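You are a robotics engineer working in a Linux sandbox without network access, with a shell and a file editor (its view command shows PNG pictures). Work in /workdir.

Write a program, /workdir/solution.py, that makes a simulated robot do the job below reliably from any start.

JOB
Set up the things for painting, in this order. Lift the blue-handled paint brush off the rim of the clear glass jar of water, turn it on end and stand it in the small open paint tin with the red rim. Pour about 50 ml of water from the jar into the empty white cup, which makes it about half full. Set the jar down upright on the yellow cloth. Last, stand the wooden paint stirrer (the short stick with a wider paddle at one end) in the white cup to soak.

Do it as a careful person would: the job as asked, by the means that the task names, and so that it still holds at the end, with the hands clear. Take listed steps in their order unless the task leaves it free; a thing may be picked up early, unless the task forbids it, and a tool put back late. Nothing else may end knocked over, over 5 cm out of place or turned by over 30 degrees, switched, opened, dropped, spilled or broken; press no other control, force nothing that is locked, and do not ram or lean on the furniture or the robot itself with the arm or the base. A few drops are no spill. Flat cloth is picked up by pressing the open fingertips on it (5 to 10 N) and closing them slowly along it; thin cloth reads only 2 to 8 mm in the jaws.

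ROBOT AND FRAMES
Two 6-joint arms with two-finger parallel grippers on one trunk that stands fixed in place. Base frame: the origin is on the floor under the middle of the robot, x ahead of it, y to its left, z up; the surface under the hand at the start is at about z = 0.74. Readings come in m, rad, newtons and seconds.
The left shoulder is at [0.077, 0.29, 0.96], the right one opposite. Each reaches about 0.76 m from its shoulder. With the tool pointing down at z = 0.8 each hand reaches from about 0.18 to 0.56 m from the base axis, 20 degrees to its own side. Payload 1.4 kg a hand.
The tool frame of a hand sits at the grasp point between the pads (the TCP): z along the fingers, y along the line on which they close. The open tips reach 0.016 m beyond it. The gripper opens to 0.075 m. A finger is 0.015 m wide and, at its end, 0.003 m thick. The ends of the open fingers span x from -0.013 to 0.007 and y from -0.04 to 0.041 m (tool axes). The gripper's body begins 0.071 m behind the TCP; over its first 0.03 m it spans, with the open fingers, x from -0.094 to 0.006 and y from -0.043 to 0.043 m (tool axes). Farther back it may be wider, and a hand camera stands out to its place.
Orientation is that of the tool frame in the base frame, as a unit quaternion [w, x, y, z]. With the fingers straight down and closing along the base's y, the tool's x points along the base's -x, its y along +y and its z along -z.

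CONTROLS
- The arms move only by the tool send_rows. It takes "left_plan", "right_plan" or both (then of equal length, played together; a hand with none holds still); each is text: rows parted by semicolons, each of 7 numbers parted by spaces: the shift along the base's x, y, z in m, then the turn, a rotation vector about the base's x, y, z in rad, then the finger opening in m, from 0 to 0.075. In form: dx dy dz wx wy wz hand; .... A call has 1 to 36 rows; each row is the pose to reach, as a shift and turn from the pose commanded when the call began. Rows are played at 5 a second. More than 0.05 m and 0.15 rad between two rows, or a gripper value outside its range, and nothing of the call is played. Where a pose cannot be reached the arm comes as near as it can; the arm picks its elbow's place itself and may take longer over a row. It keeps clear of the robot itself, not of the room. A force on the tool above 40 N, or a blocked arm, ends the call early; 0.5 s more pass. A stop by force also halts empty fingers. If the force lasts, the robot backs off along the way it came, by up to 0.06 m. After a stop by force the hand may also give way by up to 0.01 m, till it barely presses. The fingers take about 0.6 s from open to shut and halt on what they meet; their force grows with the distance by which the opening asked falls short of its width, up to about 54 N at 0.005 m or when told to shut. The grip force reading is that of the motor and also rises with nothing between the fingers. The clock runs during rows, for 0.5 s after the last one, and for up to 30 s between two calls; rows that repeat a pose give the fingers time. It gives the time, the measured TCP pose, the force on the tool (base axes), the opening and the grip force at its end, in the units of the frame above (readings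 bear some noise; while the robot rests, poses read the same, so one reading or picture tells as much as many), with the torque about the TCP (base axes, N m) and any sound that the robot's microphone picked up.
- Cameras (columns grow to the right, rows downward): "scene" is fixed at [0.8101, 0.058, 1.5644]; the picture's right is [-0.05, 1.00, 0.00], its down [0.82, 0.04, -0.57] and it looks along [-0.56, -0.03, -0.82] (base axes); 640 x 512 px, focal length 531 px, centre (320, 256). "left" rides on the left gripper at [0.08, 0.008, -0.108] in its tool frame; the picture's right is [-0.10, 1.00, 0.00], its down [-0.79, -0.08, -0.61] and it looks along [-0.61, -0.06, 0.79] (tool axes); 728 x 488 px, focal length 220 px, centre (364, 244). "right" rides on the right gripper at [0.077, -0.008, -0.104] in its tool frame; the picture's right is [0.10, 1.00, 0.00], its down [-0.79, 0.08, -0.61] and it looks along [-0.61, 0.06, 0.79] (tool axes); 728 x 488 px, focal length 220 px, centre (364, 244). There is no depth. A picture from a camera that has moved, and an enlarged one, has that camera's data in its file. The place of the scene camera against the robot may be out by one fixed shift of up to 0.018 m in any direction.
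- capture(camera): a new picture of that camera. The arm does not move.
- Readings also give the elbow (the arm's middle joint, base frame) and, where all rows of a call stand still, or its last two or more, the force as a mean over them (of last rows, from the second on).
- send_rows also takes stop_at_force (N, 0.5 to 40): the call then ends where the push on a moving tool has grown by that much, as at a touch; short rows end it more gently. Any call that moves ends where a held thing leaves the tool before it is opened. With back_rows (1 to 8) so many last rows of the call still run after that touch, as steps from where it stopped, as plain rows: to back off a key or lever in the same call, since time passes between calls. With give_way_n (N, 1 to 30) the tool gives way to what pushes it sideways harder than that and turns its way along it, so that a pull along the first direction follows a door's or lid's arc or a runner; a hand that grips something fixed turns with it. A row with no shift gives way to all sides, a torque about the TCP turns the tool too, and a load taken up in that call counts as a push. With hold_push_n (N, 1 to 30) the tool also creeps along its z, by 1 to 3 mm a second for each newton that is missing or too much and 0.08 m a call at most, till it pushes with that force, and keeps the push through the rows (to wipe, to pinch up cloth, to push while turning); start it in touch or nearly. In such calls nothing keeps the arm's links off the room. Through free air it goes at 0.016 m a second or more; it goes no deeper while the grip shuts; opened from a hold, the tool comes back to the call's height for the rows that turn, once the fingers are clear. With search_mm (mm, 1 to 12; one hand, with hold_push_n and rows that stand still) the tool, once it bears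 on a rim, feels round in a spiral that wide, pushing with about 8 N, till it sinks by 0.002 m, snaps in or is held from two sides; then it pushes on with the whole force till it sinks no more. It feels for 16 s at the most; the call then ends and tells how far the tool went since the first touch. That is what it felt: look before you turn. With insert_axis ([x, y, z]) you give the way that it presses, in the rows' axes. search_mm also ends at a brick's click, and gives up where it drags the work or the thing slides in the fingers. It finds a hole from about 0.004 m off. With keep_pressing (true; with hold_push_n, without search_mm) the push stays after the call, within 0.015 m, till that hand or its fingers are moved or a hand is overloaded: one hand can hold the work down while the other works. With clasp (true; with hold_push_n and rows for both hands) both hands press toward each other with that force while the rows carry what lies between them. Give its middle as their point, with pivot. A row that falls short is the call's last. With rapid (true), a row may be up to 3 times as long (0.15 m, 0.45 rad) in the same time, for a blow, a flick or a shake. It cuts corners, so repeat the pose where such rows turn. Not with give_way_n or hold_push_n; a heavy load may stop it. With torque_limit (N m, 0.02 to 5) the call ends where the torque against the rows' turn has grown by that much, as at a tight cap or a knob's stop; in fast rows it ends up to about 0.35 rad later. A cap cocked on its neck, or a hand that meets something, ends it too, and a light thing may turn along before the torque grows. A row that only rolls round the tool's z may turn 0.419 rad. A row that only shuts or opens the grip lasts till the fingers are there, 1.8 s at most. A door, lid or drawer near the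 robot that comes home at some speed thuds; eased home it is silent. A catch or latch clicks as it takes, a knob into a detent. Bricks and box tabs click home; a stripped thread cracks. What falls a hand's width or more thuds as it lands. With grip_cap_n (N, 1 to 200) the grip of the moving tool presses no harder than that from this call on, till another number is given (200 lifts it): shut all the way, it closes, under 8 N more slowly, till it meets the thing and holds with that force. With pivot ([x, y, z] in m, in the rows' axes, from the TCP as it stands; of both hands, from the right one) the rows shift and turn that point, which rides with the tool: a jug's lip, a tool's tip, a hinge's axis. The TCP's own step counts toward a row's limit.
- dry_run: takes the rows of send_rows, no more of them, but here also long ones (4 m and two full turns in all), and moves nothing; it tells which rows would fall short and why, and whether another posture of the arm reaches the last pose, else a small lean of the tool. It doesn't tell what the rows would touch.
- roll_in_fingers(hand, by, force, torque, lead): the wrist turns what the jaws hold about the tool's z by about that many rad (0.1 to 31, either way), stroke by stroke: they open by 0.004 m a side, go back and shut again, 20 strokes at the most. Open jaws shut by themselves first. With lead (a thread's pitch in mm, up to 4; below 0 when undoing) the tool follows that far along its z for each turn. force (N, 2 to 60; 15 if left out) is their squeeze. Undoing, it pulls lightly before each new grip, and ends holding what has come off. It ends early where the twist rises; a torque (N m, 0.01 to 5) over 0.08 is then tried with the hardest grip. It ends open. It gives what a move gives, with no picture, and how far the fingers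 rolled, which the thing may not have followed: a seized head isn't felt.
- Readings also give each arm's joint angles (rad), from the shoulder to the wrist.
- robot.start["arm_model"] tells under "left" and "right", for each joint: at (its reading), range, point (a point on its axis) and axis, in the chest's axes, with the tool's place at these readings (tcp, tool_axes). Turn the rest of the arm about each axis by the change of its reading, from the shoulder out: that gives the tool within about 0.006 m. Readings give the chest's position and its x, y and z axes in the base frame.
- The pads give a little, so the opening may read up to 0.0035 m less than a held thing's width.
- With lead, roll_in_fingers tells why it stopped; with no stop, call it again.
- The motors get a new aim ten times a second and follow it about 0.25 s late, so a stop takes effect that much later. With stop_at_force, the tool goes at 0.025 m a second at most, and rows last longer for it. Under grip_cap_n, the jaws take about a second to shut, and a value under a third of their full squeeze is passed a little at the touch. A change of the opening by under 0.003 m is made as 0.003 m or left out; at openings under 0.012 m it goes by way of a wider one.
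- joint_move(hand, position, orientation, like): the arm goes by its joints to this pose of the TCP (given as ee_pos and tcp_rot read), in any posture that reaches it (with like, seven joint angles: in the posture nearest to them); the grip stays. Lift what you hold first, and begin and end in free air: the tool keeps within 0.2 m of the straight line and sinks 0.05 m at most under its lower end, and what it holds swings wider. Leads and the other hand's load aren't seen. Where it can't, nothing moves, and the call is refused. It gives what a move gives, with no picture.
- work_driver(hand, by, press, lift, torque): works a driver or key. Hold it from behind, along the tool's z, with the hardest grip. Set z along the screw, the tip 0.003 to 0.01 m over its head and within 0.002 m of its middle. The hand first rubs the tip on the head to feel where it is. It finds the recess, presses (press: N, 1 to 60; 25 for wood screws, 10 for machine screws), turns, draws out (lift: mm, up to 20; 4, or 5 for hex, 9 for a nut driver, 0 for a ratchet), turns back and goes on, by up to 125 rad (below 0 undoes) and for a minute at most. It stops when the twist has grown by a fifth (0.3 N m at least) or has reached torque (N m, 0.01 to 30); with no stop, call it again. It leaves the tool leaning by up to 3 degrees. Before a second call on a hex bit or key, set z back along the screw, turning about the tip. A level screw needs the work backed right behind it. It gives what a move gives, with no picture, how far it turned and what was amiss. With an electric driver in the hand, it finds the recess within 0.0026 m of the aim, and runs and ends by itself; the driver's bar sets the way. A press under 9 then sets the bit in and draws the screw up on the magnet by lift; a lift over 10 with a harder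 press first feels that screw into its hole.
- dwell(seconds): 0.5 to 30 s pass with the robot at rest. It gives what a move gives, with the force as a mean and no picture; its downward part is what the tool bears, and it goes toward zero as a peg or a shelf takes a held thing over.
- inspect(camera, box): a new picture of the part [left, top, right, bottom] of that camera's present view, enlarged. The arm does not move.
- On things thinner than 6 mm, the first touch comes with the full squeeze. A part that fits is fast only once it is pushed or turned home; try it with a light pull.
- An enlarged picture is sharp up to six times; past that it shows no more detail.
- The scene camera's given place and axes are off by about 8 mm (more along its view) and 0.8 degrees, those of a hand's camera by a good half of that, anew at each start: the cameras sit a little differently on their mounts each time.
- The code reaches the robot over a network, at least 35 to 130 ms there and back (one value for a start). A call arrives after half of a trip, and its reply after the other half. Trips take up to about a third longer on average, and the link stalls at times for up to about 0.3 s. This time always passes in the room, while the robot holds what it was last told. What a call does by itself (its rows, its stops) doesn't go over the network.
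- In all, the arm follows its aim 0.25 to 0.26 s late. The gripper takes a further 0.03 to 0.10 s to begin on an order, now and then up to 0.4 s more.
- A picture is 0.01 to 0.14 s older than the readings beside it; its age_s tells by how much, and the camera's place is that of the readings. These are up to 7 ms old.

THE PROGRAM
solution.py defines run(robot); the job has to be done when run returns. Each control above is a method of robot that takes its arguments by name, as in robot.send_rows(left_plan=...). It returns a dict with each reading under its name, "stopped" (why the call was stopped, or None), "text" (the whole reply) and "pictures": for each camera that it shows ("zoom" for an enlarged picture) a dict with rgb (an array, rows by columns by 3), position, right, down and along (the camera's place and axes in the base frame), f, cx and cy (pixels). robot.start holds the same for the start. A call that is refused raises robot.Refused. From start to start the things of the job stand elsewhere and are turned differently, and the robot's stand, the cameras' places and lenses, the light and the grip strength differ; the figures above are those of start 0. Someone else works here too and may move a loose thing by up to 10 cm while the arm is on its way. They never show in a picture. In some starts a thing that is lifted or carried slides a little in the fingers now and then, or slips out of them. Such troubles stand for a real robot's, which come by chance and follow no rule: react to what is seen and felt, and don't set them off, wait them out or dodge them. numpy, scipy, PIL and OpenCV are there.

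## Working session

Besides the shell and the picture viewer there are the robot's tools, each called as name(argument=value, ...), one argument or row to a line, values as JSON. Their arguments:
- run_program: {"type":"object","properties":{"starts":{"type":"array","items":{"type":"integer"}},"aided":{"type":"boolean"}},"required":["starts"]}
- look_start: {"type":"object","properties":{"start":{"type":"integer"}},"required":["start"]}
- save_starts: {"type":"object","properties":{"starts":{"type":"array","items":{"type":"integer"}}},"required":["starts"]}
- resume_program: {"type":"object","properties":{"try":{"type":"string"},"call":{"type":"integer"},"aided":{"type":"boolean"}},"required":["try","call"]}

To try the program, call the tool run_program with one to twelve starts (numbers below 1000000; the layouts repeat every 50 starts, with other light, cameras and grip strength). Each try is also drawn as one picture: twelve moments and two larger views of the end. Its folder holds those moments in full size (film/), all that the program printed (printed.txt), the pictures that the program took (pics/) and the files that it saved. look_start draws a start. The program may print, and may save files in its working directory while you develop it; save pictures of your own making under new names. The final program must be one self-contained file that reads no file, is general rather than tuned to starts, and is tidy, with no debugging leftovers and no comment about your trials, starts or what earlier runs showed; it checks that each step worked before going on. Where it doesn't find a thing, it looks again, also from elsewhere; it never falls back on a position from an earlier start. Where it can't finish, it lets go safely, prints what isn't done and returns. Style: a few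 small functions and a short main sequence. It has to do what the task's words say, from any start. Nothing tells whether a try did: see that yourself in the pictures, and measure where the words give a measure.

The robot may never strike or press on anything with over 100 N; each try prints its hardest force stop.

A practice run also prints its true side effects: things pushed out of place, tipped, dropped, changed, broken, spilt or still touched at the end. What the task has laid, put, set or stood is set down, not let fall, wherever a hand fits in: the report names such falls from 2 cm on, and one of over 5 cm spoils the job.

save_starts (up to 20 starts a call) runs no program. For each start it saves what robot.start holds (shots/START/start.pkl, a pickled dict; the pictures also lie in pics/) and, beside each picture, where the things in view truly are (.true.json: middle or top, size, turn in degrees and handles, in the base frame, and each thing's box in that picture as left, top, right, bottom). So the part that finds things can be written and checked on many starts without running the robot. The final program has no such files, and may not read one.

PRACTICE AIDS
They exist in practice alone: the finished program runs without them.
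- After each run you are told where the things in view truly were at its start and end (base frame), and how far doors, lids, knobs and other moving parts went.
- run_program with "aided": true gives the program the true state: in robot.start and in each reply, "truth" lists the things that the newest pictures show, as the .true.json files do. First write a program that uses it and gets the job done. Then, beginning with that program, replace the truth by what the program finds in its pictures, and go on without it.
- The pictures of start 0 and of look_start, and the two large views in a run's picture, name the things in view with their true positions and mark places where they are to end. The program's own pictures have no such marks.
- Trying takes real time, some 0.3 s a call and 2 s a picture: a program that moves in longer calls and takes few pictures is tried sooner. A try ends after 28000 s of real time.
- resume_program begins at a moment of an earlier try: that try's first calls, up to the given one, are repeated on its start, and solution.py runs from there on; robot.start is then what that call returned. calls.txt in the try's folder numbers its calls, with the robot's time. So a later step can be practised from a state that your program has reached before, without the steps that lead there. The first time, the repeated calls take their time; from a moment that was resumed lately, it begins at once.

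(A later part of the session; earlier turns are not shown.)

```bash
cd /workdir/dev && cat dbg.py x_go.py w31.py lib.py show.py; ls /workdir/runs | tail -12
```

```text
# ===== debug wrapper
import pickle,time,traceback,os,builtins,copy
np.set_printoptions(precision=1,suppress=True,linewidth=200)
LOG=open('log.txt','w'); ST={'truth':{},'n':0,'views':[],'clock':0,'t0':time.time(),'calls':0}
def mem(): return '%dMB'%(__import__('resource').getrusage(0).ru_maxrss/1024)
def log(*a): builtins.print(' '.join(' '.join(['%.0f'%ST['clock']]+[str(x) for x in a]).replace('array','').replace('[ ','[').replace('np.float64','').split()),file=LOG,flush=True)
def print(*a,**k):
    log('PRINT',*a)
    if not str(a[0]).startswith(('done','each')): builtins.print(*a)
NAMES={'cup':'mixing cup','tin':'paint pot','jar':'water jar','brush':'paint brush','stirrer':'paint stirrer'}
SH={s.name:s for s in (CUP,TIN,JAR,BRUSH,STIRRER)}
class Spy:
    def __init__(s,r): s.r=r; s.start=r.start; s.Refused=r.Refused
    def __getattr__(s,k):
        def f(**kw):
            ST['calls']+=1; r=getattr(s.r,k)(**kw); ST['clock']=r.get('clock',ST['clock']); ST['text']=r['text']
            for t in r.get('truth') or []: ST['truth'][t['name']]=t
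            if r.get('stopped'): log('STOPPED',r['stopped'])
            if 'sound' in r or 'thud' in r['text']: log('SOUND',r.get('sound'))
            return r
        return f
_look=Rig.look
def look(self,arm=None,at=None,size=0.1):
    v=_look(self,arm,at,size); v.n=ST['n']; ST['n']+=1; v.cam=arm.name if arm else 'scene'
    if hasattr(self,'cal'):
        cv2.imwrite('v%03d.jpg'%v.n,np.clip(v.rgb[:,:,::-1],0,255).astype(np.uint8),[1,97]); v.meta=dict(n=v.n,lens=v.lens,pose=v.pose,cam=v.cam,clock=ST['clock']); ST['views'].append(v.meta)
    return v
Rig.look=look
_cert=certainty; _refine=refine; FITS=[]
def refine(views,shape,pose,about,spread):
    p=_refine(views,shape,pose,about,spread); FITS.append(dict(views=[v.n for v in views],shape=shape.name,prior=pose,about=about,spread=spread,pose=p,each=[0],tools=[a.pose() for a in ST['rig'].arms])); return p
_prop=propped
def propped(views,shape,pose):
    p=_prop(views,shape,pose); FITS[-1]['pose']=p; return p
def certainty(views,shape,p):
    r=_cert(views,shape,p); t=ST['truth'].get(NAMES[shape.name]); f=[f for f in FITS if f['pose'] is p]
    if not f or len(views)<len(f[-1]['views']): return r
    f=f[-1]; sh,tu=gap(f['prior'],p); each=[_cert([v],shape,p) for v in views]; f.update(truth=t,each=[r[0]],seen=r[1])
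    log('fit',shape.name,'v%d'%views[0].n,'%.2f/%.1f'%r,'('+' '.join('%s%.0f/%.0f'%(v.cam[0],100*e[0]*max(.6/max(e[1],.01),1),10*e[1]) for v,e in zip(views,each))+')','d',sh*1e3,'%.0f'%np.degrees(np.linalg.norm(tu)),'tilt %.0f'%np.degrees(np.arccos(np.clip(p[2,2],-1,1))),'err',(shape.middle(p)-t['centre'])*1e3 if t else '',t and t['tilt'],t and t['foot_top_z'][0])
    return r
_views=Bench.views
def views(self,*a):
    V=_views(self,*a)
    for v in V: cv2.imwrite('o%03d.png'%v.n,(v.open*255).astype(np.uint8)); v.meta['weight']=v.weight
    return V
Bench.views=views
def checkpoint(name,b):
    r=b.rig; arms=[{k:v for k,v in a.__dict__.items() if k!='robot'} for a in r.arms]
    for a in arms: a['held']=a['held'] and (a['held'][0].name,a['held'][1])
    pickle.dump(dict(arms=arms,rig={k:v for k,v in r.__dict__.items() if k in('pictures','casts','scene_errors','cal')},bench={k:v for k,v in b.__dict__.items() if k not in('rig','places')},places={s.name:p for s,p in b.places.items()},calls=ST['calls']),open('ck%d.pkl'%ST['calls'],'wb')); log('CHECKPOINT',name,ST['calls'],mem())
def restore(robot,path):
    d=pickle.load(open(path,'rb')); r=Rig.__new__(Rig); r.__dict__.update(d['rig']); r.robot=robot; r.arms=[]; r.sightings=[]
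    for a in d['arms']:
        x=Arm.__new__(Arm); x.__dict__.update(a); x.robot=robot; x.held=x.held and (SH[x.held[0]],x.held[1]); r.arms.append(x)
    b=Bench(r); b.__dict__.update(d['bench']); b.places={SH[k]:p for k,p in d['places'].items()}; ST['rig']=r; ST['calls']=d['calls']; return b
def wrap(name,owner=None,res=lambda r,*a:''):
    f=getattr(owner,name) if owner else globals()[name]
    def g(*a,**k):
        t=time.time(); r=f(*a,**k); log(name,'#%d'%ST.get('calls',0),res(r,*a),'(%.0fs)'%(time.time()-t)); return r
    setattr(owner,name,g) if owner else globals().__setitem__(name,g)
wrap('reach',Arm,lambda r,a,t,*_:(r,a.name,gap(a.pose(),t)[0]*1e3,'w%.1f'%(a.width*1e3),a.force))
wrap('grip',Arm,lambda r,a,*_:'w%.1f'%(a.width*1e3))
wrap('touch_down',Arm,lambda r,a,*_:(r,(a.pose()@a.held[1] if a.held else a.pose())[:3,3]*1e3,a.force))
wrap('travel',None,lambda r,b,a,*_:(a.name,np.degrees(a.joints)))
wrap('best_stick_grasp',None,lambda r,*_:r[1] and (round(r[0],3),r[1].name,np.degrees(r[1].solve(r[2]))))
wrap('best_jar_grasp',None,lambda r,*_:(r[0].name,np.degrees(r[0].solve(r[1])),'down %.0f'%np.degrees(np.arcsin(-r[1][2,2]))))
wrap('pick_up',None,lambda r,b,a,s,*_:checkpoint('holding '+s.name,b))
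wrap('persist',None,lambda r,s,b:checkpoint('step',b))
wrap('survey',None,lambda r,*_:checkpoint('survey',r))
_cal=calibrate
def calibrate(rig):
    ST['rig']=rig; _cal(rig); rig.cal=True; log('calibrated #%d'%ST['calls'],mem(),'%.0fs'%(time.time()-ST['t0']),[len(s['pixels'][0]) for s in rig.sightings])
_run=run
def run(robot):
    try: experiment(Spy(robot)) if 'experiment' in globals() else _run(Spy(robot))
    except Exception: print(traceback.format_exc()[-330:])
    pickle.dump(dict(views=ST['views'],fits=FITS),open('dbg.pkl','wb')); log('end %.0fs'%(time.time()-ST['t0']),mem())
_send=Arm.send
def send(self,rows,**k):
    j0=self.joints; r=_send(self,rows,**k)
    if abs(self.joints-rows[-1]).max()>rad(4): log('SHORT',self.name,'from',np.degrees(j0),'mid',np.degrees(rows[len(rows)//2]),'want',np.degrees(rows[-1]),'got',np.degrees(self.joints),ST['text'][:300].replace('\n',' '))
    return r
Arm.send=send
def lip_log(b,arm,tag):
    P=arm.held_pose(); ax=P[:3,2]; d=unit(ax*(X+Y))
    low=unit(d-ax*(d@ax)); F=np.stack([d,np.cross(Z,d),Z])
    lip=P[:3,3]+ax*JAR.length+0.028*low-b.places[CUP][:3,3]-CUP.length*Z
    tj,tc=ST['truth'].get('water jar'),ST['truth'].get('mixing cup')
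    true=np.array(tj['centre'])+ax*JAR.length/2+0.028*low-np.array(tc['centre'])-CUP.length/2*Z if tj and tc else lip*0
    log('LIP',tag,'tilt %.1f'%np.degrees(np.arccos(P[2,2])),tj and tj['tilt'],'est',F@lip*1e3,'true',F@true*1e3)
_binit=Bench.__init__
def binit(self,rig): _binit(self,rig); ST['bench']=self
Bench.__init__=binit
_send2=Arm.send
def send2(self,rows,**k):
    r=_send2(self,rows,**k)
    if self.held and self.held[0] is JAR and self.held_pose()[2,2]<0.9: lip_log(ST['bench'],self,'%d rows'%len(rows))
    return r
Arm.send=send2
wrap('gauge',None,lambda r,*_:np.array(r).ravel()*np.tile([1,100],len(r)))
wrap('water_in_cup',None,lambda r,*_:(r,ST['n']))
wrap('stroke',None,lambda r,w,p:(round(w,1),round(p,1),np.degrees([r[0],r.max()]),len(r)))
wrap('on_cloth',Bench,lambda r,*_:r)
wrap('check_tilt',None,lambda r,b,a:lip_log(b,a,'checked'))


def experiment(robot):
    b=restore(robot,'/workdir/runs/027_start70/ck106.pkl'); ST['calls']=130
    for a in b.rig.arms: a.read(robot.start); a.held=None; a.opening=a.width
    b.find_cloth(); persist(STEPS[0][1],b); print('ok')
    robot.dwell(seconds=20); stands_in(b,BRUSH,TIN)
exec(open('/workdir/dev/lib.py').read())
def restore(path):
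    d=pickle.load(open(path,'rb')); r=Rig.__new__(Rig); r.__dict__.update(d['rig']); r.robot=None; r.arms=[]; r.sightings=[]
    for a in d['arms']:
        x=Arm.__new__(Arm); x.__dict__.update(a); x.held=x.held and (SH[x.held[0]],x.held[1]); r.arms.append(x)
    b=Bench(r); b.__dict__.update(d['bench']); b.places={SH[k]:p for k,p in d['places'].items()}; return b
if __name__=='__main__':
  for ck in ('037_start54/ck210.pkl','034_start76/ck243.pkl'):
    b=restore('/workdir/runs/'+ck); arm=holder(b,JAR); print(np.degrees(arm.joints),arm.pose()[:3,3])
    v,rest=best_on_cloth(b,arm,arm.held[1],arm.pose()); goal=tool_for(arm,raised(rest,0.04)); print(v,np.degrees(arm.solve(goal)),goal[:3,3],directness(arm,arm.pose(),goal))
    for path in ways(arm,goal,True):
        l=leeway(path); ok=np.isfinite(path).all()
        print('%.0f@%d'%(np.degrees(l.min()),l.argmin()),'%.0f@%d'%(1e3*room(b,arm,path,arm.opening,arm.held).min(),room(b,arm,path,arm.opening,arm.held).argmin()) if ok else '-',end=' | ')
    print()
import glob,pickle,json,time,sys,os
exec(''.join(open(f).read() for f in sorted(glob.glob('/workdir/dev/parts/*.py'))))
np.set_printoptions(precision=2,suppress=True,linewidth=200)
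def tool(az,down,roll=0): return spin(2,rad(az))@spin(1,rad(90+down))@spin(2,rad(roll))
def dv(d):
    v=View({'rgb':d['rgb'],'f':1,'cx':0,'cy':0},d['pose']); v.lens=d['lens']; return v
def bgr(v): return np.clip(v.rgb[:,:,::-1],0,255).astype(np.uint8).copy()
def sheet(ims,cols,name='m0.png',size=None):
    h,w=size or (max(i.shape[0] for i in ims),max(i.shape[1] for i in ims)); rows=(len(ims)+cols-1)//cols
    S=np.zeros((rows*h,cols*w,3),np.uint8)
    for k,i in enumerate(ims):
        if size: f=min(h/i.shape[0],w/i.shape[1]); i=cv2.resize(i,(int(i.shape[1]*f),int(i.shape[0]*f)),interpolation=cv2.INTER_AREA)
        S[k//cols*h:k//cols*h+i.shape[0],k%cols*w:k%cols*w+i.shape[1]]=i
    cv2.imwrite('/workdir/dev/'+name,S)
def draw(im,v,shape,pose,col=(0,255,0),k=1):
    foot,axis=pose[:3,3],pose[:3,2]
    ac=unit(np.cross(v.eye-foot,axis)); B=np.stack([axis,ac,np.cross(axis,ac)])
    for p,n,t in shape.edges:
        for u in v.project(foot+p@B): cv2.circle(im,(int(round((u[0]+.5)*k*4-2)),int(round((u[1]+.5)*k*4-2))),5,col,-1,cv2.LINE_AA,2)
    return im

def truth(s,cam='scene'):
    d=json.load(open(glob.glob(f'/workdir/shots/{s}/pics/*{cam}.true.json')[0])); d=d if isinstance(d,list) else d.get('things',d)
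    return {t['name']:t for t in d}
def startview(s,cam='scene'):
    p=pickle.load(open(f'/workdir/shots/{s}/start.pkl','rb'))['pictures'][cam]; return View(p,stated_pose(p),colour_cast(View(p,stated_pose(p))))
NAMES={'cup':'mixing cup','tin':'paint pot','jar':'water jar','brush':'paint brush','stirrer':'paint stirrer'}
SH={s.name:s for s in (CUP,TIN,JAR,BRUSH,STIRRER)}
class Run:
    def __init__(s,name):
        s.dir=glob.glob(f'/workdir/runs/{name}')[0]; d=pickle.load(open(s.dir+'/dbg.pkl','rb')); s.meta={v['n']:v for v in d['views']}; s.fits=d['fits']
    def view(s,n):
        m=s.meta[n]; v=dv(dict(rgb=cv2.imread(s.dir+'/v%03d.jpg'%n)[:,:,::-1],pose=m['pose'],lens=m['lens'])); v.cam=m['cam']; v.weight=m.get('weight',1); o=cv2.imread(s.dir+'/o%03d.png'%n,0) if os.path.exists(s.dir+'/o%03d.png'%n) else None; v.open=v.open if o is None else o.astype(np.float32)/255; return v
    def show(s,ns,over=True):
        out=[]
        for n in ns:
            v=s.view(n); im=bgr(v); im=cv2.drawContours(im,cv2.findContours((v.open==0).astype(np.uint8),cv2.RETR_LIST,2)[0],-1,(255,0,255),1) if over else im; F=[f for f in s.fits if n in f['views']]
            if F and over: f=max(F,key=lambda f:max(f['each'])); draw(im,v,SH[f['shape']],f['pose'])
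            cv2.putText(im,'%d %s'%(n,v.cam),(5,30),0,1,(0,255,255),2); out.append(im)
        return out
exec(open('/workdir/dev/lib.py').read())
ims=[]
for a in sys.argv[2:]:
    r,ns=a.split(':'); ims+=Run(r).show(eval('['+ns+']'),not os.environ.get('PLAIN'))
c=int(sys.argv[1]); w=min(1600//c,640); sheet(ims,c,size=(int(w*0.75),w))
037_start56
037_start57
037_start58
037_start59
038_start110
038_start111
038_start112
038_start113
038_start114
038_start115
038_start116
038_start117
```

```bash
cd /workdir/dev && grep -n "holding stirrer" /workdir/runs/038_start110/log.txt; awk '/holding stirrer/{c++} c==1' /workdir/runs/038_start110/log.txt | head -50 | cut -c1-230
```

```text
173:370 CHECKPOINT holding stirrer 325 400MB
222:440 CHECKPOINT holding stirrer 394 400MB
247:482 CHECKPOINT holding stirrer 431 400MB
370 CHECKPOINT holding stirrer 325 400MB
370 pick_up #325 None (43s)
376 travel #326 ('right', ([40.1, 13.3, 144.3, -55. , 67.1, 10.7])) (12s)
376 fit stirrer v233 0.12/2.2 (s4/8 l20/5 r19/8) d [1.4 -2.3 2.2] 0 tilt 15 err [-31.9 9.8 3.3] 114 0.83
376 fit stirrer v233 0.16/2.5 (s2/10 l14/8 r34/8) d [17.2 -11.3 9.9] 0 tilt 15 err [-16.2 0.8 11.1] 114 0.83
376 fit stirrer v233 0.22/2.3 (s4/9 l42/6 r38/8) d [39.4 -24. 6.6] 21 tilt 6 err [-13.1 -0.9 9.5] 114 0.83
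376 fit cup v236 0.93/2.0 (s93/10 l94/10) d [0.2 0. 0. ] 0 tilt 0 err [-6.2 -6.8 0. ] 0 0.74
380 reach #332 ((0.0019348494758782292), 'right', ([0.8, 0. , 1.8]), 'w6.6', ([-1.5, 0.1, 2.4])) (3s)
380 fit stirrer v238 0.17/2.1 (s14/8 l11/5 r22/7) d [-1.7 -0.6 1. ] 0 tilt 15 err [-34.7 12.7 2.2] 114 0.819
380 fit stirrer v238 0.15/2.3 (s10/10 l9/6 r23/6) d [ 3.1 -3.3 -18.1] 0 tilt 15 err [-29.9 9.9 -16.9] 114 0.819
380 fit stirrer v238 0.21/2.4 (s13/10 l21/8 r32/7) d [-22.5 11.6 -4.2] 15 tilt 30 err [-43. 17.6 -9. ] 114 0.819
380 fit cup v241 0.93/1.9 (s93/9 l94/10) d [-0. -0.1 0. ] 0 tilt 0 err [-6.3 -6.9 0. ] 0 0.74
384 reach #339 ((0.0012098670360424458), 'right', ([1. , -0.2, 0.6]), 'w6.6', ([-2.9, -0.3, 2.6])) (5s)
393 touch_down #345 (True, ([412.7, -170.9, 748.5]), ([-1.9, -2. , 2.4])) (9s)
395 grip #346 w14.6 (3s)
396 grip #347 w33.7 (3s)
403 fit cup v243 0.96/2.9 (s96/9 l94/10 r99/9) d [0.5 0.7 0. ] 0 tilt 0 err [-5.7 -6.1 0. ] 0 0.74
403 fit stirrer v246 0.17/3.0 (s14/10 l30/10 r17/10) d [5.3 3.1 -4.4] 6 tilt 32 err [-63.7 18.8 47.1] 164 0.738
403 PRINT the stirrer has not stayed in the cup; trying again
403 fit cup v249 0.96/3.0 (s96/10 l94/10 r99/10) d [-0.4 -0.4 0. ] 0 tilt 0 err [-6.1 -6.5 0. ] 0 0.74
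403 fit stirrer v252 0.20/3.0 (s18/10 l30/10 r18/10) d [5.2 4.7 -4.7] 6 tilt 32 err [-64. 19.4 47.1] 164 0.738
403 fit cup v255 0.96/3.0 (s96/10 l94/10 r99/10) d [-0. 0.1 0. ] 0 tilt 0 err [-6.1 -6.4 0. ] 0 0.74
403 fit stirrer v261 0.75/2.6 (s70/10 l84/10 r90/6) d [0.3 -0.6 0. ] 2 tilt 90 err [-6.2 -6.8 0. ] 164 0.738
403 fit stirrer v261 0.61/2.6 (s60/10 l59/10 r71/6) d [2.8 0.6 0. ] 1 tilt 90 err [-6.3 -7. 0. ] 164 0.738
403 fit stirrer v261 0.74/2.6 (s69/10 l83/10 r88/6) d [-0.9 -1.8 -2. ] 0 tilt 90 err [-6.6 -7.4 -1.5] 164 0.738
403 fit stirrer v261 0.63/2.6 (s62/10 l63/10 r72/6) d [-1.6 -1.3 -0.7] 1 tilt 88 err [-6.6 -7.4 -0.9] 164 0.738
403 fit stirrer v264 0.41/3.0 (s48/10 l21/10 r30/10) d [-26.5 7.1 0. ] 1 tilt 90 err [106. -10.4 0. ] 164 0.738
403 fit stirrer v264 0.40/3.0 (s47/10 l21/10 r31/10) d [-27.1 7.8 0. ] 2 tilt 90 err [105.4 -10.3 -0. ] 164 0.738
403 fit stirrer v264 0.45/3.0 (s49/10 l31/10 r43/10) d [-0.1 0.5 0.4] 1 tilt 87 err [108.9 -1.9 11.2] 164 0.738
403 fit stirrer v264 0.43/3.0 (s43/10 l49/10 r40/10) d [0.3 0.2 0.2] 1 tilt 87 err [136.6 -9.4 11.2] 164 0.738
403 fit stirrer v267 0.48/3.0 (s55/10 l35/10 r31/10) d [-30.6 -2.1 0. ] 0 tilt 90 err [93.4 -99.1 0. ] 164 0.738
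403 fit stirrer v267 0.47/3.0 (s56/10 l32/10 r24/10) d [-30.2 -4.2 0. ] 2 tilt 90 err [93.7 -99.4 0. ] 164 0.738
403 fit stirrer v267 0.52/3.0 (s57/10 l60/10 r27/10) d [-1.1 2.1 3.4] 3 tilt 92 err [97.9 -87.7 14.1] 164 0.738
403 fit stirrer v267 0.55/3.0 (s60/10 l48/10 r43/10) d [-0.1 0.1 0.1] 0 tilt 88 err [97.8 -88.5 13.5] 164 0.738
403 fit stirrer v270 0.21/3.0 (s17/10 l27/10 r32/10) d [ 2.9 -47.3 0. ] 4 tilt 90 err [32.8 144.3 0. ] 164 0.738
403 fit stirrer v270 0.22/3.0 (s14/10 l40/10 r35/10) d [9.1 2. 0. ] 6 tilt 90 err [36.4 193.3 0. ] 164 0.738
403 fit stirrer v270 0.19/3.0 (s14/10 l28/10 r33/10) d [-3.5 0.1 2.9] 5 tilt 85 err [36.5 144.4 -3. ] 164 0.738
403 fit stirrer v270 0.21/3.0 (s17/10 l26/10 r27/10) d [1.6 -0.9 -2.2] 5 tilt 83 err [11.7 154.6 24.2] 164 0.738
403 best_stick_grasp #379 None (0s)
426 travel #380 ('right', ([19. , 52.7, 60.7, 70.8, 13.7, 78.2])) (11s)
426 fit stirrer v273 0.78/3.0 (s67/10 l85/10 r88/10) d [-1. 0.7 0. ] 0 tilt 90 err [-6.8 -5.9 0. ] 164 0.738
426 fit stirrer v273 0.64/3.0 (s60/10 l61/10 r68/10) d [-1.2 -1.2 0. ] 1 tilt 90 err [-6. -7.4 0. ] 164 0.738
429 reach #384 ((0.001980664371217627), 'right', ([0.9, -1.4, 1.1]), 'w33.7', ([1.1, 1.4, 0.3])) (4s)
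429 fit stirrer v276 0.76/2.8 (s64/8 l85/10 r84/10) d [-0. -0.7 0. ] 0 tilt 90 err [-6.6 -6.5 0. ] 164 0.738
429 fit stirrer v276 0.62/2.9 (s59/9 l59/10 r65/10) d [-0.3 -1.4 0. ] 1 tilt 90 err [-5.8 -6.7 0. ] 164 0.738
432 reach #388 ((0.0019678999001658255), 'right', ([-0.1, 1.1, -1.6]), 'w33.7', ([0.2, 1. , 2.6])) (4s)
434 grip #389 w19.7 (2s)
436 touch_down #391 (True, ([477.8, -188.3, 759.9]), ([-2.5, -0.5, 3.2])) (3s)
439 grip #393 w6.5 (4s)
```

```bash
cd /workdir/dev && cat parts/70_plan.py parts/20_arm.py
```

```text
# ---------------------------------------------------------------- planning
#
# Parts of the robot are balls (x, y, z, radius) in the frames of the tool and the links.

FINGER = np.array([(0.006, 0.015, 0.0015), (-0.012, 0.015, 0.0015), (0.005, 0.0, 0.003), (-0.02, 0.0, 0.003),
                   (0.002, -0.02, 0.006), (-0.034, -0.018, 0.006), (-0.002, -0.045, 0.01), (-0.05, -0.036, 0.008),
                   (-0.068, -0.047, 0.009), (-0.085, -0.057, 0.011)])     # x, z and half the thickness
PALM = np.array([(x, y, -0.08, 0.02) for x in (-0.078, -0.044, -0.01) for y in (-0.04, 0, 0.04)]
                + [(-0.044, 0, -0.115, 0.035), (-0.044, 0, -0.16, 0.04),
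                   (0.087, 0, -0.118, 0.019), (0.05, 0, -0.125, 0.012), (0.02, 0, -0.13, 0.012)])
WRIST = np.array([(0, 0, 0, 0.045), (-0.06, 0, 0.074, 0.038)])
FOREARM = np.array([(0, 0, 0, 0.05), (-0.06, 0, 0.06, 0.04), (-0.06, 0, 0.12, 0.04), (-0.06, 0, 0.18, 0.04)])
UPPER_ARM = np.array([(0, 0, 0, 0.055), (0, 0, 0.08, 0.04), (0, 0, 0.16, 0.04)])
TRUNK = np.array([(0.06, y, 0.89, 0.05) for y in (-0.3, 0.3)] + [(0, 0, z, 0.045) for z in np.arange(0.9, 1.4, 0.07)])
SIDEWAYS = 0.52     # tall things may stand farther out than this
AMPLE = 0.025       # a clearance that leaves nothing to be wished


def hand_balls(opening):
    x, z, half = FINGER.T
    return np.vstack([np.c_[x, side * (opening / 2 + half), z, half] for side in (-1, 1)] + [PALM])


def placed(*parts):
    """Centres and radii of balls, given as pairs of poses and the balls that ride on them."""
    return (np.concatenate([apply(pose, balls[:, :3]) for pose, balls in parts], -2),
            np.concatenate([balls[:, 3] for _, balls in parts]))


def bodies(arm, with_camera):
    """The arm as it stands, as groups of balls whose outlines cover it."""
    links, hand = arm.links(arm.joints), hand_balls(arm.width)
    groups = [(links[-1], balls) for balls in np.split(hand, [10, 20, 29, 31])[:4 + with_camera]]
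    groups += [(links[3], WRIST), (links[2], FOREARM), (links[1], UPPER_ARM)]
    return [placed(group) for group in groups]


def apart(centres, radii, others, other_radii):
    """The least gap between two sets of balls."""
    squares = (centres ** 2).sum(-1)[..., None] + (others ** 2).sum(-1)[..., None, :] \
        - 2 * centres @ np.swapaxes(others, -1, -2)
    return (np.sqrt(np.maximum(squares, 0)) - radii[:, None] - other_radii).min((-1, -2))


def from_beam(points):
    """From points to the beam that carries the arms."""
    return np.hypot(np.maximum(points[..., 0] - 0.16, 0), np.maximum(abs(points[..., 2] - 0.83) - 0.03, 0))


def room(bench, arm, joints, opening, held=None, spare=()):
    """The clearance of an arm, and of what it holds, from everything but the spared things."""
    links, stated, other = arm.links(joints), chain(arm.stated_base, joints), bench.rig.other(arm)
    parts = [(links[-1], hand_balls(opening)), (links[3], WRIST)]
    if held:
        parts.append((links[-1] @ held[1], np.c_[held[0].skin, np.full(len(held[0].skin), 0.002)]))
    centres, radii = placed(*parts)
    may_touch = np.where(radii < 0.007, AMPLE - 0.003, 0)
    nearest = np.min([bench.distance(centres, spare), centres[..., 2] - BENCH + may_touch, from_beam(centres),
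                      np.maximum(SIDEWAYS - abs(centres[..., 1]), centres[..., 2] - 1.06)], 0) - radii
    read, read_radii = placed((stated[-1], hand_balls(opening)), (stated[3], WRIST))
    allowed = 2 * (from_beam(read) - read_radii - 0.01)      # the robot's own guard goes by its readings
    idle = other.links(other.joints)
    robot = placed((idle[-1], hand_balls(other.opening)[[0, 9, 10, 19, 24, 29, 30, 31]]), (idle[3], WRIST),
                   (idle[2], FOREARM), (idle[1], UPPER_ARM), (np.eye(4), TRUNK))
    return np.min([nearest.min(-1), allowed.min(-1), apart(centres, radii, *robot) - 0.01,
                   apart(centres, radii, *placed((links[1], UPPER_ARM)))], 0)


def merit(bench, arm, tools, opening, held=None, spare=()):
    """The clearance at tool poses, counted up to what is ample and less near the joints' limits."""
    joints = arm.solve(tools)
    value = AMPLE * np.minimum(leeway(joints) / rad(18), 1)
    for tool in bench.blocked:
        value[np.linalg.norm(apply(tools - tool, PALM[:, :3]), axis=-1).max(-1) < 0.035] = -1
    reached = np.argwhere(value > 0)
    for first in range(0, len(reached), 2000):
        part = tuple(reached[first:first + 2000].T)
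        own = held and (held[0], np.broadcast_to(held[1], tools.shape)[part])
        value[part] = np.minimum(value[part], room(bench, arm, joints[part], opening, own, spare))
    return value


def directness(arm, start, ends):
    """A small gain for those tool poses to which the straight way from a start stays within reach."""
    middles = raised(between(start, ends, 7)[..., 1:-1, :, :], 0.06)
    return 0.012 * (leeway(arm.solve(middles)).min(-1) > 0)


def levelled(tools, grip):
    """The tool poses, turned just so that the thing in this grip is upright."""
    turn = Rotation.from_rotvec(np.arcsin(np.cross((tools @ grip)[:, :3, 2], Z))).as_matrix()
    return frame(tools[:, :3, 3], turn @ tools[:, :3, :3])


def ways(arm, goal, level):
    """Paths of joints to a pose, over the top at several heights; if level, the held thing stays upright."""
    start, home = arm.pose(), PARK * arm.mirror()
    climb = goal[2, 3] - start[2, 3]
    inward = unit((arm.base() - goal)[:3, 3] * (X + Y))
    for lift, (out, short), even in itertools.product((0, 0.03, 0.06, 0.1, 0.15), ((0, 0), (0.05, 0), (0, 0.035)), (0, 1)):
        up = slide(out, 0, lift + even * max(climb, 0)) @ start
        over = frame(short * inward) @ raised(goal, lift + even * max(-climb, 0))
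        rise, sink = arm.solve(between(start, up, 8)), arm.solve(between(over, goal, 8))
        yield np.vstack([rise, arm.solve(between(up, over, 30)), sink])
        across = np.linspace(rise[-1], sink[0], 30)
        if not level:
            yield np.vstack([rise, across, sink])
            yield np.vstack([rise, np.linspace(rise[-1], home, 20), np.linspace(home, sink[0], 20), sink])
        elif np.isfinite(across).all():
            yield np.vstack([rise, arm.solve(levelled(arm.links(across)[-1], arm.held[1])), sink])


def route(bench, arm, goal):
    """A short path of joints to a pose that keeps clear of everything, if there is one."""
    best, least = None, np.inf
    for path in ways(arm, goal, level=bool(arm.held) and arm.held[0] is JAR):
        if (leeway(path) > min(0, leeway(arm.joints) - 0.01)).all():
            clear = room(bench, arm, path, arm.opening, arm.held)
            steps = abs(np.diff(path, axis=0)).max(1)
            cost = steps @ (1 + (np.maximum(0.045 - clear[1:], 0) / 0.007) ** 2)
            if cost < least and clear.min() > min(0.006, clear[0], clear[-1]) - 0.002:
                best, least = path, cost
    return best


def travel(bench, arm, goal, speed=1.0):
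    path = route(bench, arm, goal)
    if path is None:
        raise Awkward(f'the {arm.name} arm finds no clear way')
    arm.follow(path, speed)


def uncover(bench, arm, point):
    """Takes a hand, without tilting it, out of the scene camera's line of sight to a point."""
    dx, dy, dz, turn = grid(span(0.15, 0.05), span(0.2, 0.04), [0, 0.05], rad(span(60, 30)))
    here, eye = arm.pose(), bench.rig.camera_pose()[:3, 3]
    tools = slide(dx, dy, dz) @ frame(here[:3, 3]) @ spin(2, turn) @ frame(turn=here[:3, :3])
    links = arm.links(np.nan_to_num(arm.solve(tools)))
    centres, radii = placed((links[-1], hand_balls(OPEN)), (links[-1], np.array([(0, 0, 0, 0.05)])),
                            (links[3], WRIST), (links[2], FOREARM))
    aside = (np.linalg.norm(np.cross(centres - eye, unit(point - eye)), axis=-1) - radii).min(1)
    value = np.minimum(aside, 0.045) - 0.05 * np.sqrt(dx ** 2 + dy ** 2 + dz ** 2 + (0.1 * turn) ** 2)
    clear = merit(bench, arm, tools, arm.width, arm.held) > 0.008
    for tool in tools[clear][np.argsort(-value[clear])][:5]:
        path = route(bench, arm, tool)
        if path is not None:
            return arm.follow(path, 0.6)


def go_to_post(bench, arm, joints):
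    """Takes a free hand to a posture, if it is not there and can get there; tells whether it moved."""
    if abs(arm.joints - joints * arm.mirror()).max() < 0.05:
        return False
    path = route(bench, arm, arm.links(joints * arm.mirror())[-1])
    if path is not None:
        arm.follow(path)
    return path is not None


def park(bench, arm):
    go_to_post(bench, arm, PARK)
# ---------------------------------------------------------------- the arms

# Joints: base yaw, shoulder, elbow, wrist pitch, wrist yaw, roll; each with its axis,
# its place on the link before it, and the mass and centre of the link that it moves.
LINKS = [(2, (0, 0, 0), 0.0, (0, 0, 0)),
         (1, (0.02, 0, 0), 1.4, (0, 0, 0.132)),
         (1, (0, 0, 0.264), 1.0, (-0.03, 0, 0.122)),
         (1, (-0.06, 0, 0.245), 0.45, (0, 0, 0.037)),
         (0, (0, 0, 0.074), 0.37, (0, 0, 0.02)),
         (2, (0, 0, 0), 0.6, (0, 0, 0.07))]
WRIST_TO_TCP = np.array([0.044, 0, 0.1663])
LOWEST = np.array([-2.5, -1.53, 0.04, -1.535, -1.535, -2.059])
HIGHEST = np.array([2.5, 2.05, 3.05, 1.535, 1.535, 2.059])
FRICTION = rad([0.24, 0.55, 0.45, 0.40, 0.28, 0.26])    # how far a reading trails its command
PLAY = rad([0.13, 0.06, 0.0, 0.02, 0.06, 0.03])         # how far a link trails its reading
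GIVE = rad([0.0, 0.04, 0.10, 0.45, 1.0, 0.0])           # how far a link sags per N m
OPEN = 0.075


def chain(base, joints):
    """The poses of the six links, and last that of the tool."""
    poses = [base]
    for j, (axis, place, _, _) in enumerate(LINKS):
        poses.append(poses[-1] @ frame(place) @ spin(axis, joints[..., j]))
    return poses[1:] + [poses[-1] @ frame(WRIST_TO_TCP)]


def unchain(base, tool):
    """The joints, elbow up, that give these tool poses; NaN where out of reach."""
    local = inv(base) @ tool
    wrist = local[..., :3, 3] - local[..., :3, :3] @ WRIST_TO_TCP
    yaw = np.arctan2(wrist[..., 1], wrist[..., 0])
    turn = spin(2, -yaw) @ local
    pitch = (np.arctan2(turn[..., 0, 2], turn[..., 2, 2]) + 1) % (2 * np.pi) - 1
    out = np.hypot(wrist[..., 0], wrist[..., 1]) - 0.02 - 0.074 * np.sin(pitch)
    up = wrist[..., 2] - 0.074 * np.cos(pitch)
    upper, fore = 0.264, np.hypot(0.06, 0.245)
    cosine = (out ** 2 + up ** 2 - upper ** 2 - fore ** 2) / (2 * upper * fore)
    bend = np.arccos(np.where(abs(cosine) <= 1, cosine, np.nan))
    shoulder = np.arctan2(out, up) - np.arctan2(fore * np.sin(bend), upper + fore * cosine)
    elbow = bend + np.arctan2(0.06, 0.245)
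    return np.stack([yaw, shoulder, elbow, pitch - shoulder - elbow,
                     -np.arcsin(np.clip(turn[..., 1, 2], -1, 1)),
                     np.arctan2(turn[..., 1, 0], turn[..., 1, 1])], -1)


def sag(joints, load):
    """How far each link hangs beyond its reading, with this many kg in the hand."""
    poses = chain(np.eye(4), joints)
    weights = [(mass, apply(pose, [centre])[..., 0, :]) for pose, (_, _, mass, centre) in zip(poses, LINKS)]
    weights.append((load, poses[-1][..., :3, 3]))
    torques = [sum(9.81 * mass * np.cross(Z, at - poses[j][..., :3, 3]) for mass, at in weights[j:])
               * poses[j][..., :3, LINKS[j][0]] for j in range(6)]
    return GIVE * np.stack(torques, -2).sum(-1)


def leeway(joints):
    """The angle left to the nearest joint limit or to a stretched elbow."""
    room = np.minimum(joints - LOWEST, HIGHEST - joints).min(-1)
    return np.nan_to_num(np.minimum(room, joints[..., 2] - 0.45), nan=-1.0)


class Arm:
    """One arm. Its joints are those of the readings; its poses are the calibrated ones."""

    def __init__(self, robot, name):
        self.robot, self.name = robot, name
        self.side = 1 if name == 'right' else -1
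        self.stated_base = frame((0.06, -0.3 * self.side, 0.96))
        self.errors = np.zeros(18)      # joint zeros, base pose, camera pose
        self.trend = np.zeros(6)        # which way each joint last moved
        self.opening = OPEN
        self.held = None                # the shape in the fingers, and its pose in the tool's frame
        self.read(robot.start)
        stated_tool = chain(self.stated_base, self.joints)[-1]
        self.stated_mount = inv(stated_tool) @ stated_pose(robot.start['pictures'][name])

    def read(self, reply):
        angles = np.array(reply[self.name + '_joint angles'])[[0, 1, 3, 4, 5, 6]]
        self.joints = (angles - [0, 0, 0, 0, np.pi / 2, 0]) * self.mirror()
        self.width = reply[self.name + '_width']
        self.force = np.array(reply[self.name + '_wrist_force'])

    def mirror(self):
        return np.array([self.side, 1, 1, 1, self.side, self.side])

    def base(self):
        return self.stated_base @ nudge(self.errors[6:12])

    def mount(self):
        return self.stated_mount @ nudge(self.errors[12:])

    @property
    def load(self):
        return self.held[0].mass if self.held else 0.0

    def bent(self):
        """The joints as they stand now, short of their unknown zeros."""
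        return self.joints + sag(self.joints, self.load) - PLAY * self.trend

    def links(self, joints):
        return chain(self.base(), joints + self.errors[:6] + sag(joints, self.load))

    def pose(self):
        return chain(self.base(), self.bent() + self.errors[:6])[-1]

    def held_pose(self):
        return self.pose() @ self.held[1]

    def solve(self, tool):
        joints = unchain(self.base(), tool) - self.errors[:6]
        return joints - sag(joints, self.load)

    def rows_for(self, path, speed):
        """Respaces a path of joints to rows that start and end gently."""
        tools = chain(self.stated_base, path)[-1]
        shift, turn = (np.linalg.norm(part, axis=-1) for part in gap(tools[:-1], tools[1:]))
        length = np.r_[0, np.cumsum(np.maximum(shift / 0.034, turn / 0.1) / speed + 1e-6)]
        part = np.linspace(0, 1, int(1.25 * length[-1]) + 2)[1:]
        at = length[-1] * (part - 0.25 * np.sin(2 * np.pi * part) / (2 * np.pi))
        return np.stack([np.interp(at, length, values) for values in path.T], -1)

    def send(self, rows, **options):
        """Plays rows of joints, each pushed on by as much as friction will hold it back."""
        start = chain(self.stated_base, self.joints + FRICTION * self.trend)[-1]
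        aims, last = [], self.joints
        for row in rows:
            moving = abs(row - last) > rad(0.15)
            self.trend = np.where(moving, np.sign(row - last), self.trend)
            last = np.where(moving, row, last)
            aims.append(row + FRICTION * self.trend)
        steps = np.hstack(gap(start, chain(self.stated_base, np.array(aims))[-1]))
        plan = ';'.join(' '.join(f'{value:.5f}' for value in (*step, self.opening)) for step in steps)
        reply = self.robot.send_rows(**{self.name + '_plan': plan}, **options)
        self.read(reply)
        return reply['stopped']

    def play(self, rows):
        """Plays rows of joints and checks that the arm got there with what it held."""
        if not np.isfinite(rows).all():
            raise Retry(f'the {self.name} arm cannot reach that far')
        for part in np.array_split(np.clip(rows, LOWEST, HIGHEST), (len(rows) + 34) // 35):
            stopped = self.send(np.vstack([part, part[-1]]))
            if self.held and self.width < self.held[0].least_width:
                name, self.held = self.held[0].name, None
                raise Retry(f'the {name} has slipped out of the fingers')
            shift, turn = np.linalg.norm(gap(self.pose(), self.links(part[-1])[-1]), axis=1)
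            if stopped or shift > 0.035 or turn > rad(12):
                raise Retry(f'the {self.name} arm was held up ({stopped or "it fell short"})')

    def follow(self, path, speed=1.0):
        self.play(self.rows_for(np.vstack([self.joints, path]), speed) if np.isfinite(path).all() else path)

    def line(self, tool, speed=0.5):
        self.follow(self.solve(between(self.pose(), tool, 25)[1:]), speed)

    def reach(self, tool, speed):
        """Goes straight to a pose and corrects what is left over; tells how far off it remains."""
        for attempt in range(3):
            self.line(tool, speed)
            left = np.linalg.norm(gap(self.pose(), tool)[0])
            if left < 0.002 or (attempt and left > 0.008):
                break
        return left

    def touch_down(self, depth, drift=(0, 0, 0)):
        """Sinks by small steps, with a sideways drift, till the hand gets no lower; tells whether it met anything."""
        start, sunk = self.pose(), [0.0]
        while sunk[-1] < depth and len(sunk) < 30:
            self.line(frame((drift - Z) * (sunk[-1] + 0.003)) @ start, 0.2)
            sunk.append(start[2, 3] - self.pose()[2, 3])
            if len(sunk) > 2 and sunk[-1] - sunk[-3] < 0.0022:
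                return True
        return False

    def grip(self, opening):
        self.opening = opening
        self.send([self.joints] * 4, grip_cap_n=40)
```

```bash
cd /workdir/dev && python show.py 3 '038_start110:233,234,235,238,239,240' && sed -n 150,173p /workdir/runs/038_start110/log.txt | cut -c1-200;  sed -n 222,275p /workdir/runs/038_start110/log.txt | cut -c1-200
```

```text
338 reach #292 ((0.0012067305272605655), 'right', ([0.1, 1.1, -0.4]), 'w62.2', ([-0.9, -1.7, -3.8])) (12s)
340 touch_down #294 (True, ([613.8, 47.1, 747.3]), ([-2.7, -2.8, -1.4])) (4s)
341 grip #295 w70.2 (4s)
342 grip #296 w75.0 (3s)
350 fit jar v215 0.69/3.0 (s64/10 l78/10 r81/10) d [-1.4 -2.4 0. ] 0 tilt 1 err [-4.3 -8.9 -0.5] 0 0.74
350 on_cloth #304 True (6s)
350 CHECKPOINT step 304 400MB
350 persist #304 None (89s)
350 PRINT done: set the jar on the cloth
350 fit cup v221 0.96/3.0 (s96/10 l94/10 r99/10) d [-1. -1.3 0. ] 0 tilt 0 err [-6.4 -6.8 0. ] 0 0.74
350 fit stirrer v224 0.87/2.9 (s86/10 l85/9 r93/10) d [0.1 -0.2 0. ] 0 tilt 90 err [-7. -6.1 0. ] 0 0.74
350 fit stirrer v224 0.68/2.9 (s69/10 l63/9 r68/10) d [-0.7 -1.3 0. ] 1 tilt 90 err [-7.3 -6.3 0. ] 0 0.74
350 best_stick_grasp #310 ((0.021), 'right', ([ 1. , 31.1, 119.7, 17.3, 3.2, 24.2])) (0s)
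357 travel #311 ('right', ([ 1.9, 18.1, 117.1, 32.9, 2.9, 25.3])) (7s)
357 fit stirrer v227 0.89/2.9 (s88/10 l84/9 r92/10) d [0.8 0.7 0. ] 0 tilt 90 err [-6.1 -5.3 0. ] 0 0.74
357 fit stirrer v227 0.67/2.9 (s70/10 l59/9 r66/10) d [0.7 1. 0. ] 0 tilt 90 err [-6.4 -5.1 0. ] 0 0.74
359 reach #315 ((0.0010029656540535988), 'right', ([0.4, -0.9, 0.1]), 'w33.8', ([-0.2, -1.1, 3.5])) (6s)
359 fit stirrer v230 0.89/2.9 (s89/10 l86/9 r90/10) d [0.9 -0.2 0. ] 0 tilt 90 err [-5.2 -5.4 0. ] 0 0.74
359 fit stirrer v230 0.69/3.0 (s70/10 l61/10 r69/10) d [0.1 -1. 0. ] 1 tilt 90 err [-5.4 -5.1 0. ] 0 0.74
362 reach #319 ((0.0015902791977415239), 'right', ([1.6, 0. , -0.3]), 'w33.8', ([-1. , 1. , 2.3])) (4s)
364 grip #320 w20.1 (2s)
366 touch_down #322 (True, ([394. , -290. , 757.8]), ([-0.7, 0. , 3.5])) (3s)
369 grip #324 w6.5 (3s)
370 CHECKPOINT holding stirrer 325 400MB
440 CHECKPOINT holding stirrer 394 400MB
440 pick_up #394 None (44s)
450 travel #396 ('right', ([11.4, 23.8, 118.3, 22.2, 11.1, 8.4])) (18s)
450 fit stirrer v279 0.79/2.0 (s75/8 l68/6 r87/5) d [-1.9 -1.1 0.8] 0 tilt 90 err [-6.5 -4.7 0.6] 170 0.781
450 fit stirrer v279 0.79/1.9 (s75/8 l68/6 r90/5) d [-1.9 -0.8 1.1] 0 tilt 90 err [-6.4 -4.4 0.9] 170 0.781
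450 fit stirrer v279 0.79/2.0 (s77/8 l60/7 r88/5) d [-2.3 -1.1 -0.9] 2 tilt 88 err [-6.8 -4.4 0.8] 170 0.781
454 reach #401 ((0.001638597656834071), 'right', ([0.4, -0.1, 1.6]), 'w6.5', ([-0.4, -0.2, 1.4])) (8s)
459 touch_down #406 (True, ([456.6, -269.7, 743.8]), ([-1.2, 0.3, 6.1])) (10s)
460 grip #407 w14.5 (2s)
462 grip #408 w34.2 (2s)
464 PRINT the stirrer had to be laid where it is easier to take; trying again
464 fit cup v282 0.97/3.0 (s96/10 l94/10 r98/10) d [1.2 0.7 0. ] 0 tilt 0 err [-4.9 -5.7 0. ] 0 0.74
464 fit stirrer v285 0.83/2.7 (s77/10 l81/7 r90/10) d [-0.3 -0.8 0. ] 1 tilt 90 err [-6.6 -6.2 1. ] 165 0.738
464 fit stirrer v285 0.62/2.8 (s59/10 l53/8 r66/10) d [-0.1 -0.4 0. ] 1 tilt 90 err [-6.4 -5.9 1. ] 165 0.738
464 best_stick_grasp #415 ((0.021), 'right', ([ 7.9, 24.3, 131.7, 11.1, 0.3, 6.7])) (0s)
468 travel #416 ('right', ([ 8.3, 8.8, 129.2, 29. , 0.2, 7.3])) (4s)
468 fit stirrer v288 0.85/2.8 (s80/10 l85/8 r90/10) d [-1.4 -0.2 0. ] 0 tilt 90 err [-8. -6.4 1. ] 165 0.738
468 fit stirrer v288 0.66/2.8 (s69/10 l61/8 r64/10) d [0.9 -2. 0. ] 1 tilt 90 err [-5.6 -6.7 1. ] 165 0.738
471 reach #420 ((0.0017205150070523504), 'right', ([-1.4, 0.5, 0.8]), 'w34.3', ([-0.8, 1.2, 1.7])) (3s)
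471 fit stirrer v291 0.85/2.8 (s80/10 l83/8 r90/10) d [0.6 0.1 -0. ] 0 tilt 90 err [-7.4 -6.3 1. ] 165 0.738
471 fit stirrer v291 0.66/2.8 (s69/10 l69/8 r62/10) d [1.4 -1.6 0. ] 1 tilt 90 err [-6.5 -6.5 1. ] 165 0.738
473 reach #424 ((0.00171183888274364), 'right', ([1. , -0.7, -1.1]), 'w34.3', ([0.3, 1.4, 1.8])) (4s)
475 grip #425 w19.6 (2s)
478 touch_down #428 (True, ([344. , -261.2, 757.7]), ([0.1, 0.2, 6.7])) (6s)
481 grip #430 w6.5 (3s)
482 CHECKPOINT holding stirrer 431 400MB
482 pick_up #431 None (36s)
491 travel #432 ('right', ([41.8, 37.9, 95.3, 66.6, 59.8, -69.3])) (13s)
491 fit stirrer v294 0.71/1.2 (s73/8 l82/2 r58/2) d [-0.5 -1.8 -0.1] 0 tilt 16 err [-4.1 -4.8 4.1] 105 0.825
491 fit stirrer v294 0.68/1.3 (s74/8 l52/2 r54/3) d [0.3 -0.3 1.9] 0 tilt 16 err [-3.3 -3.3 6.1] 105 0.825
491 fit stirrer v294 0.69/1.3 (s75/8 l75/2 r49/3) d [-0.8 -0.4 0.7] 1 tilt 17 err [-3.9 -4.3 4.5] 105 0.825
491 fit cup v297 0.91/2.0 (s92/10 l93/10 r8/0) d [-1.1 -0.9 0. ] 0 tilt 0 err [-6. -6.5 0. ] 0 0.74
494 reach #439 ((0.0007863740881894901), 'right', ([-0.5, 0.5, -0.3]), 'w6.5', ([1. , -1.1, 1.4])) (2s)
494 fit stirrer v300 0.72/1.2 (s69/8 l86/2 r79/2) d [-0.1 -0.3 -0.2] 0 tilt 15 err [-4.4 -5.5 3. ] 104 0.816
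494 fit stirrer v300 0.73/1.2 (s71/8 l70/2 r82/2) d [-0.5 -0.5 1.2] 0 tilt 15 err [-4.8 -5.8 4.4] 104 0.816
494 fit stirrer v300 0.72/1.2 (s70/8 l75/2 r81/2) d [-0.6 1.1 1.2] 1 tilt 16 err [-4.4 -5.1 4.1] 104 0.816
494 fit cup v303 0.91/2.0 (s92/10 l93/10 r6/0) d [0.5 0.8 0. ] 0 tilt 0 err [-5.5 -5.7 0. ] 0 0.74
498 reach #446 ((0.0019942917517145275), 'right', ([0.3, 0.6, 1.9]), 'w6.5', ([1.2, 0.6, 1. ])) (3s)
507 touch_down #452 (True, ([409.6, -172.5, 748.1]), ([-0.7, -0.1, 3.6])) (12s)
509 grip #453 w14.5 (4s)
510 grip #454 w33.5 (3s)
520 fit cup v306 0.91/2.9 (s91/9 l86/10 r98/9) d [0.2 -2.1 0. ] 0 tilt 0 err [-6.3 -6.8 0. ] 0 0.74
520 fit stirrer v309 0.92/3.0 (s92/10 l86/10 r95/10) d [-1.3 1.5 2.7] 2 tilt 32 err [-5.7 -7.3 1.6] 121 0.743
520 CHECKPOINT step 462 400MB
520 persist #462 None (457s)
520 PRINT done: stand the stirrer in the cup
520 fit tin v312 0.96/1.5 (s96/8 l97/8) d [0.5 -0.2 0. ] 0 tilt 0 err [-2. -4.5 -0.5] 0 0.74
520 fit brush v314 0.98/2.0 (s98/10 l99/10) d [1. 9.2 4.9] 4 tilt 2 err [-5. -5.2 4.9] 90 0.744
520 fit cup v316 0.92/2.9 (s92/9 l86/10 r97/9) d [-0. 0.2 0. ] 0 tilt 0 err [-6.3 -6.7 0. ] 0 0.74
520 fit stirrer v319 0.92/3.0 (s92/10 l87/10 r95/10) d [-0.7 1.4 2.6] 2 tilt 31 err [-5.4 -7.2 1.6] 121 0.743
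520 end 1557s 400MB
```

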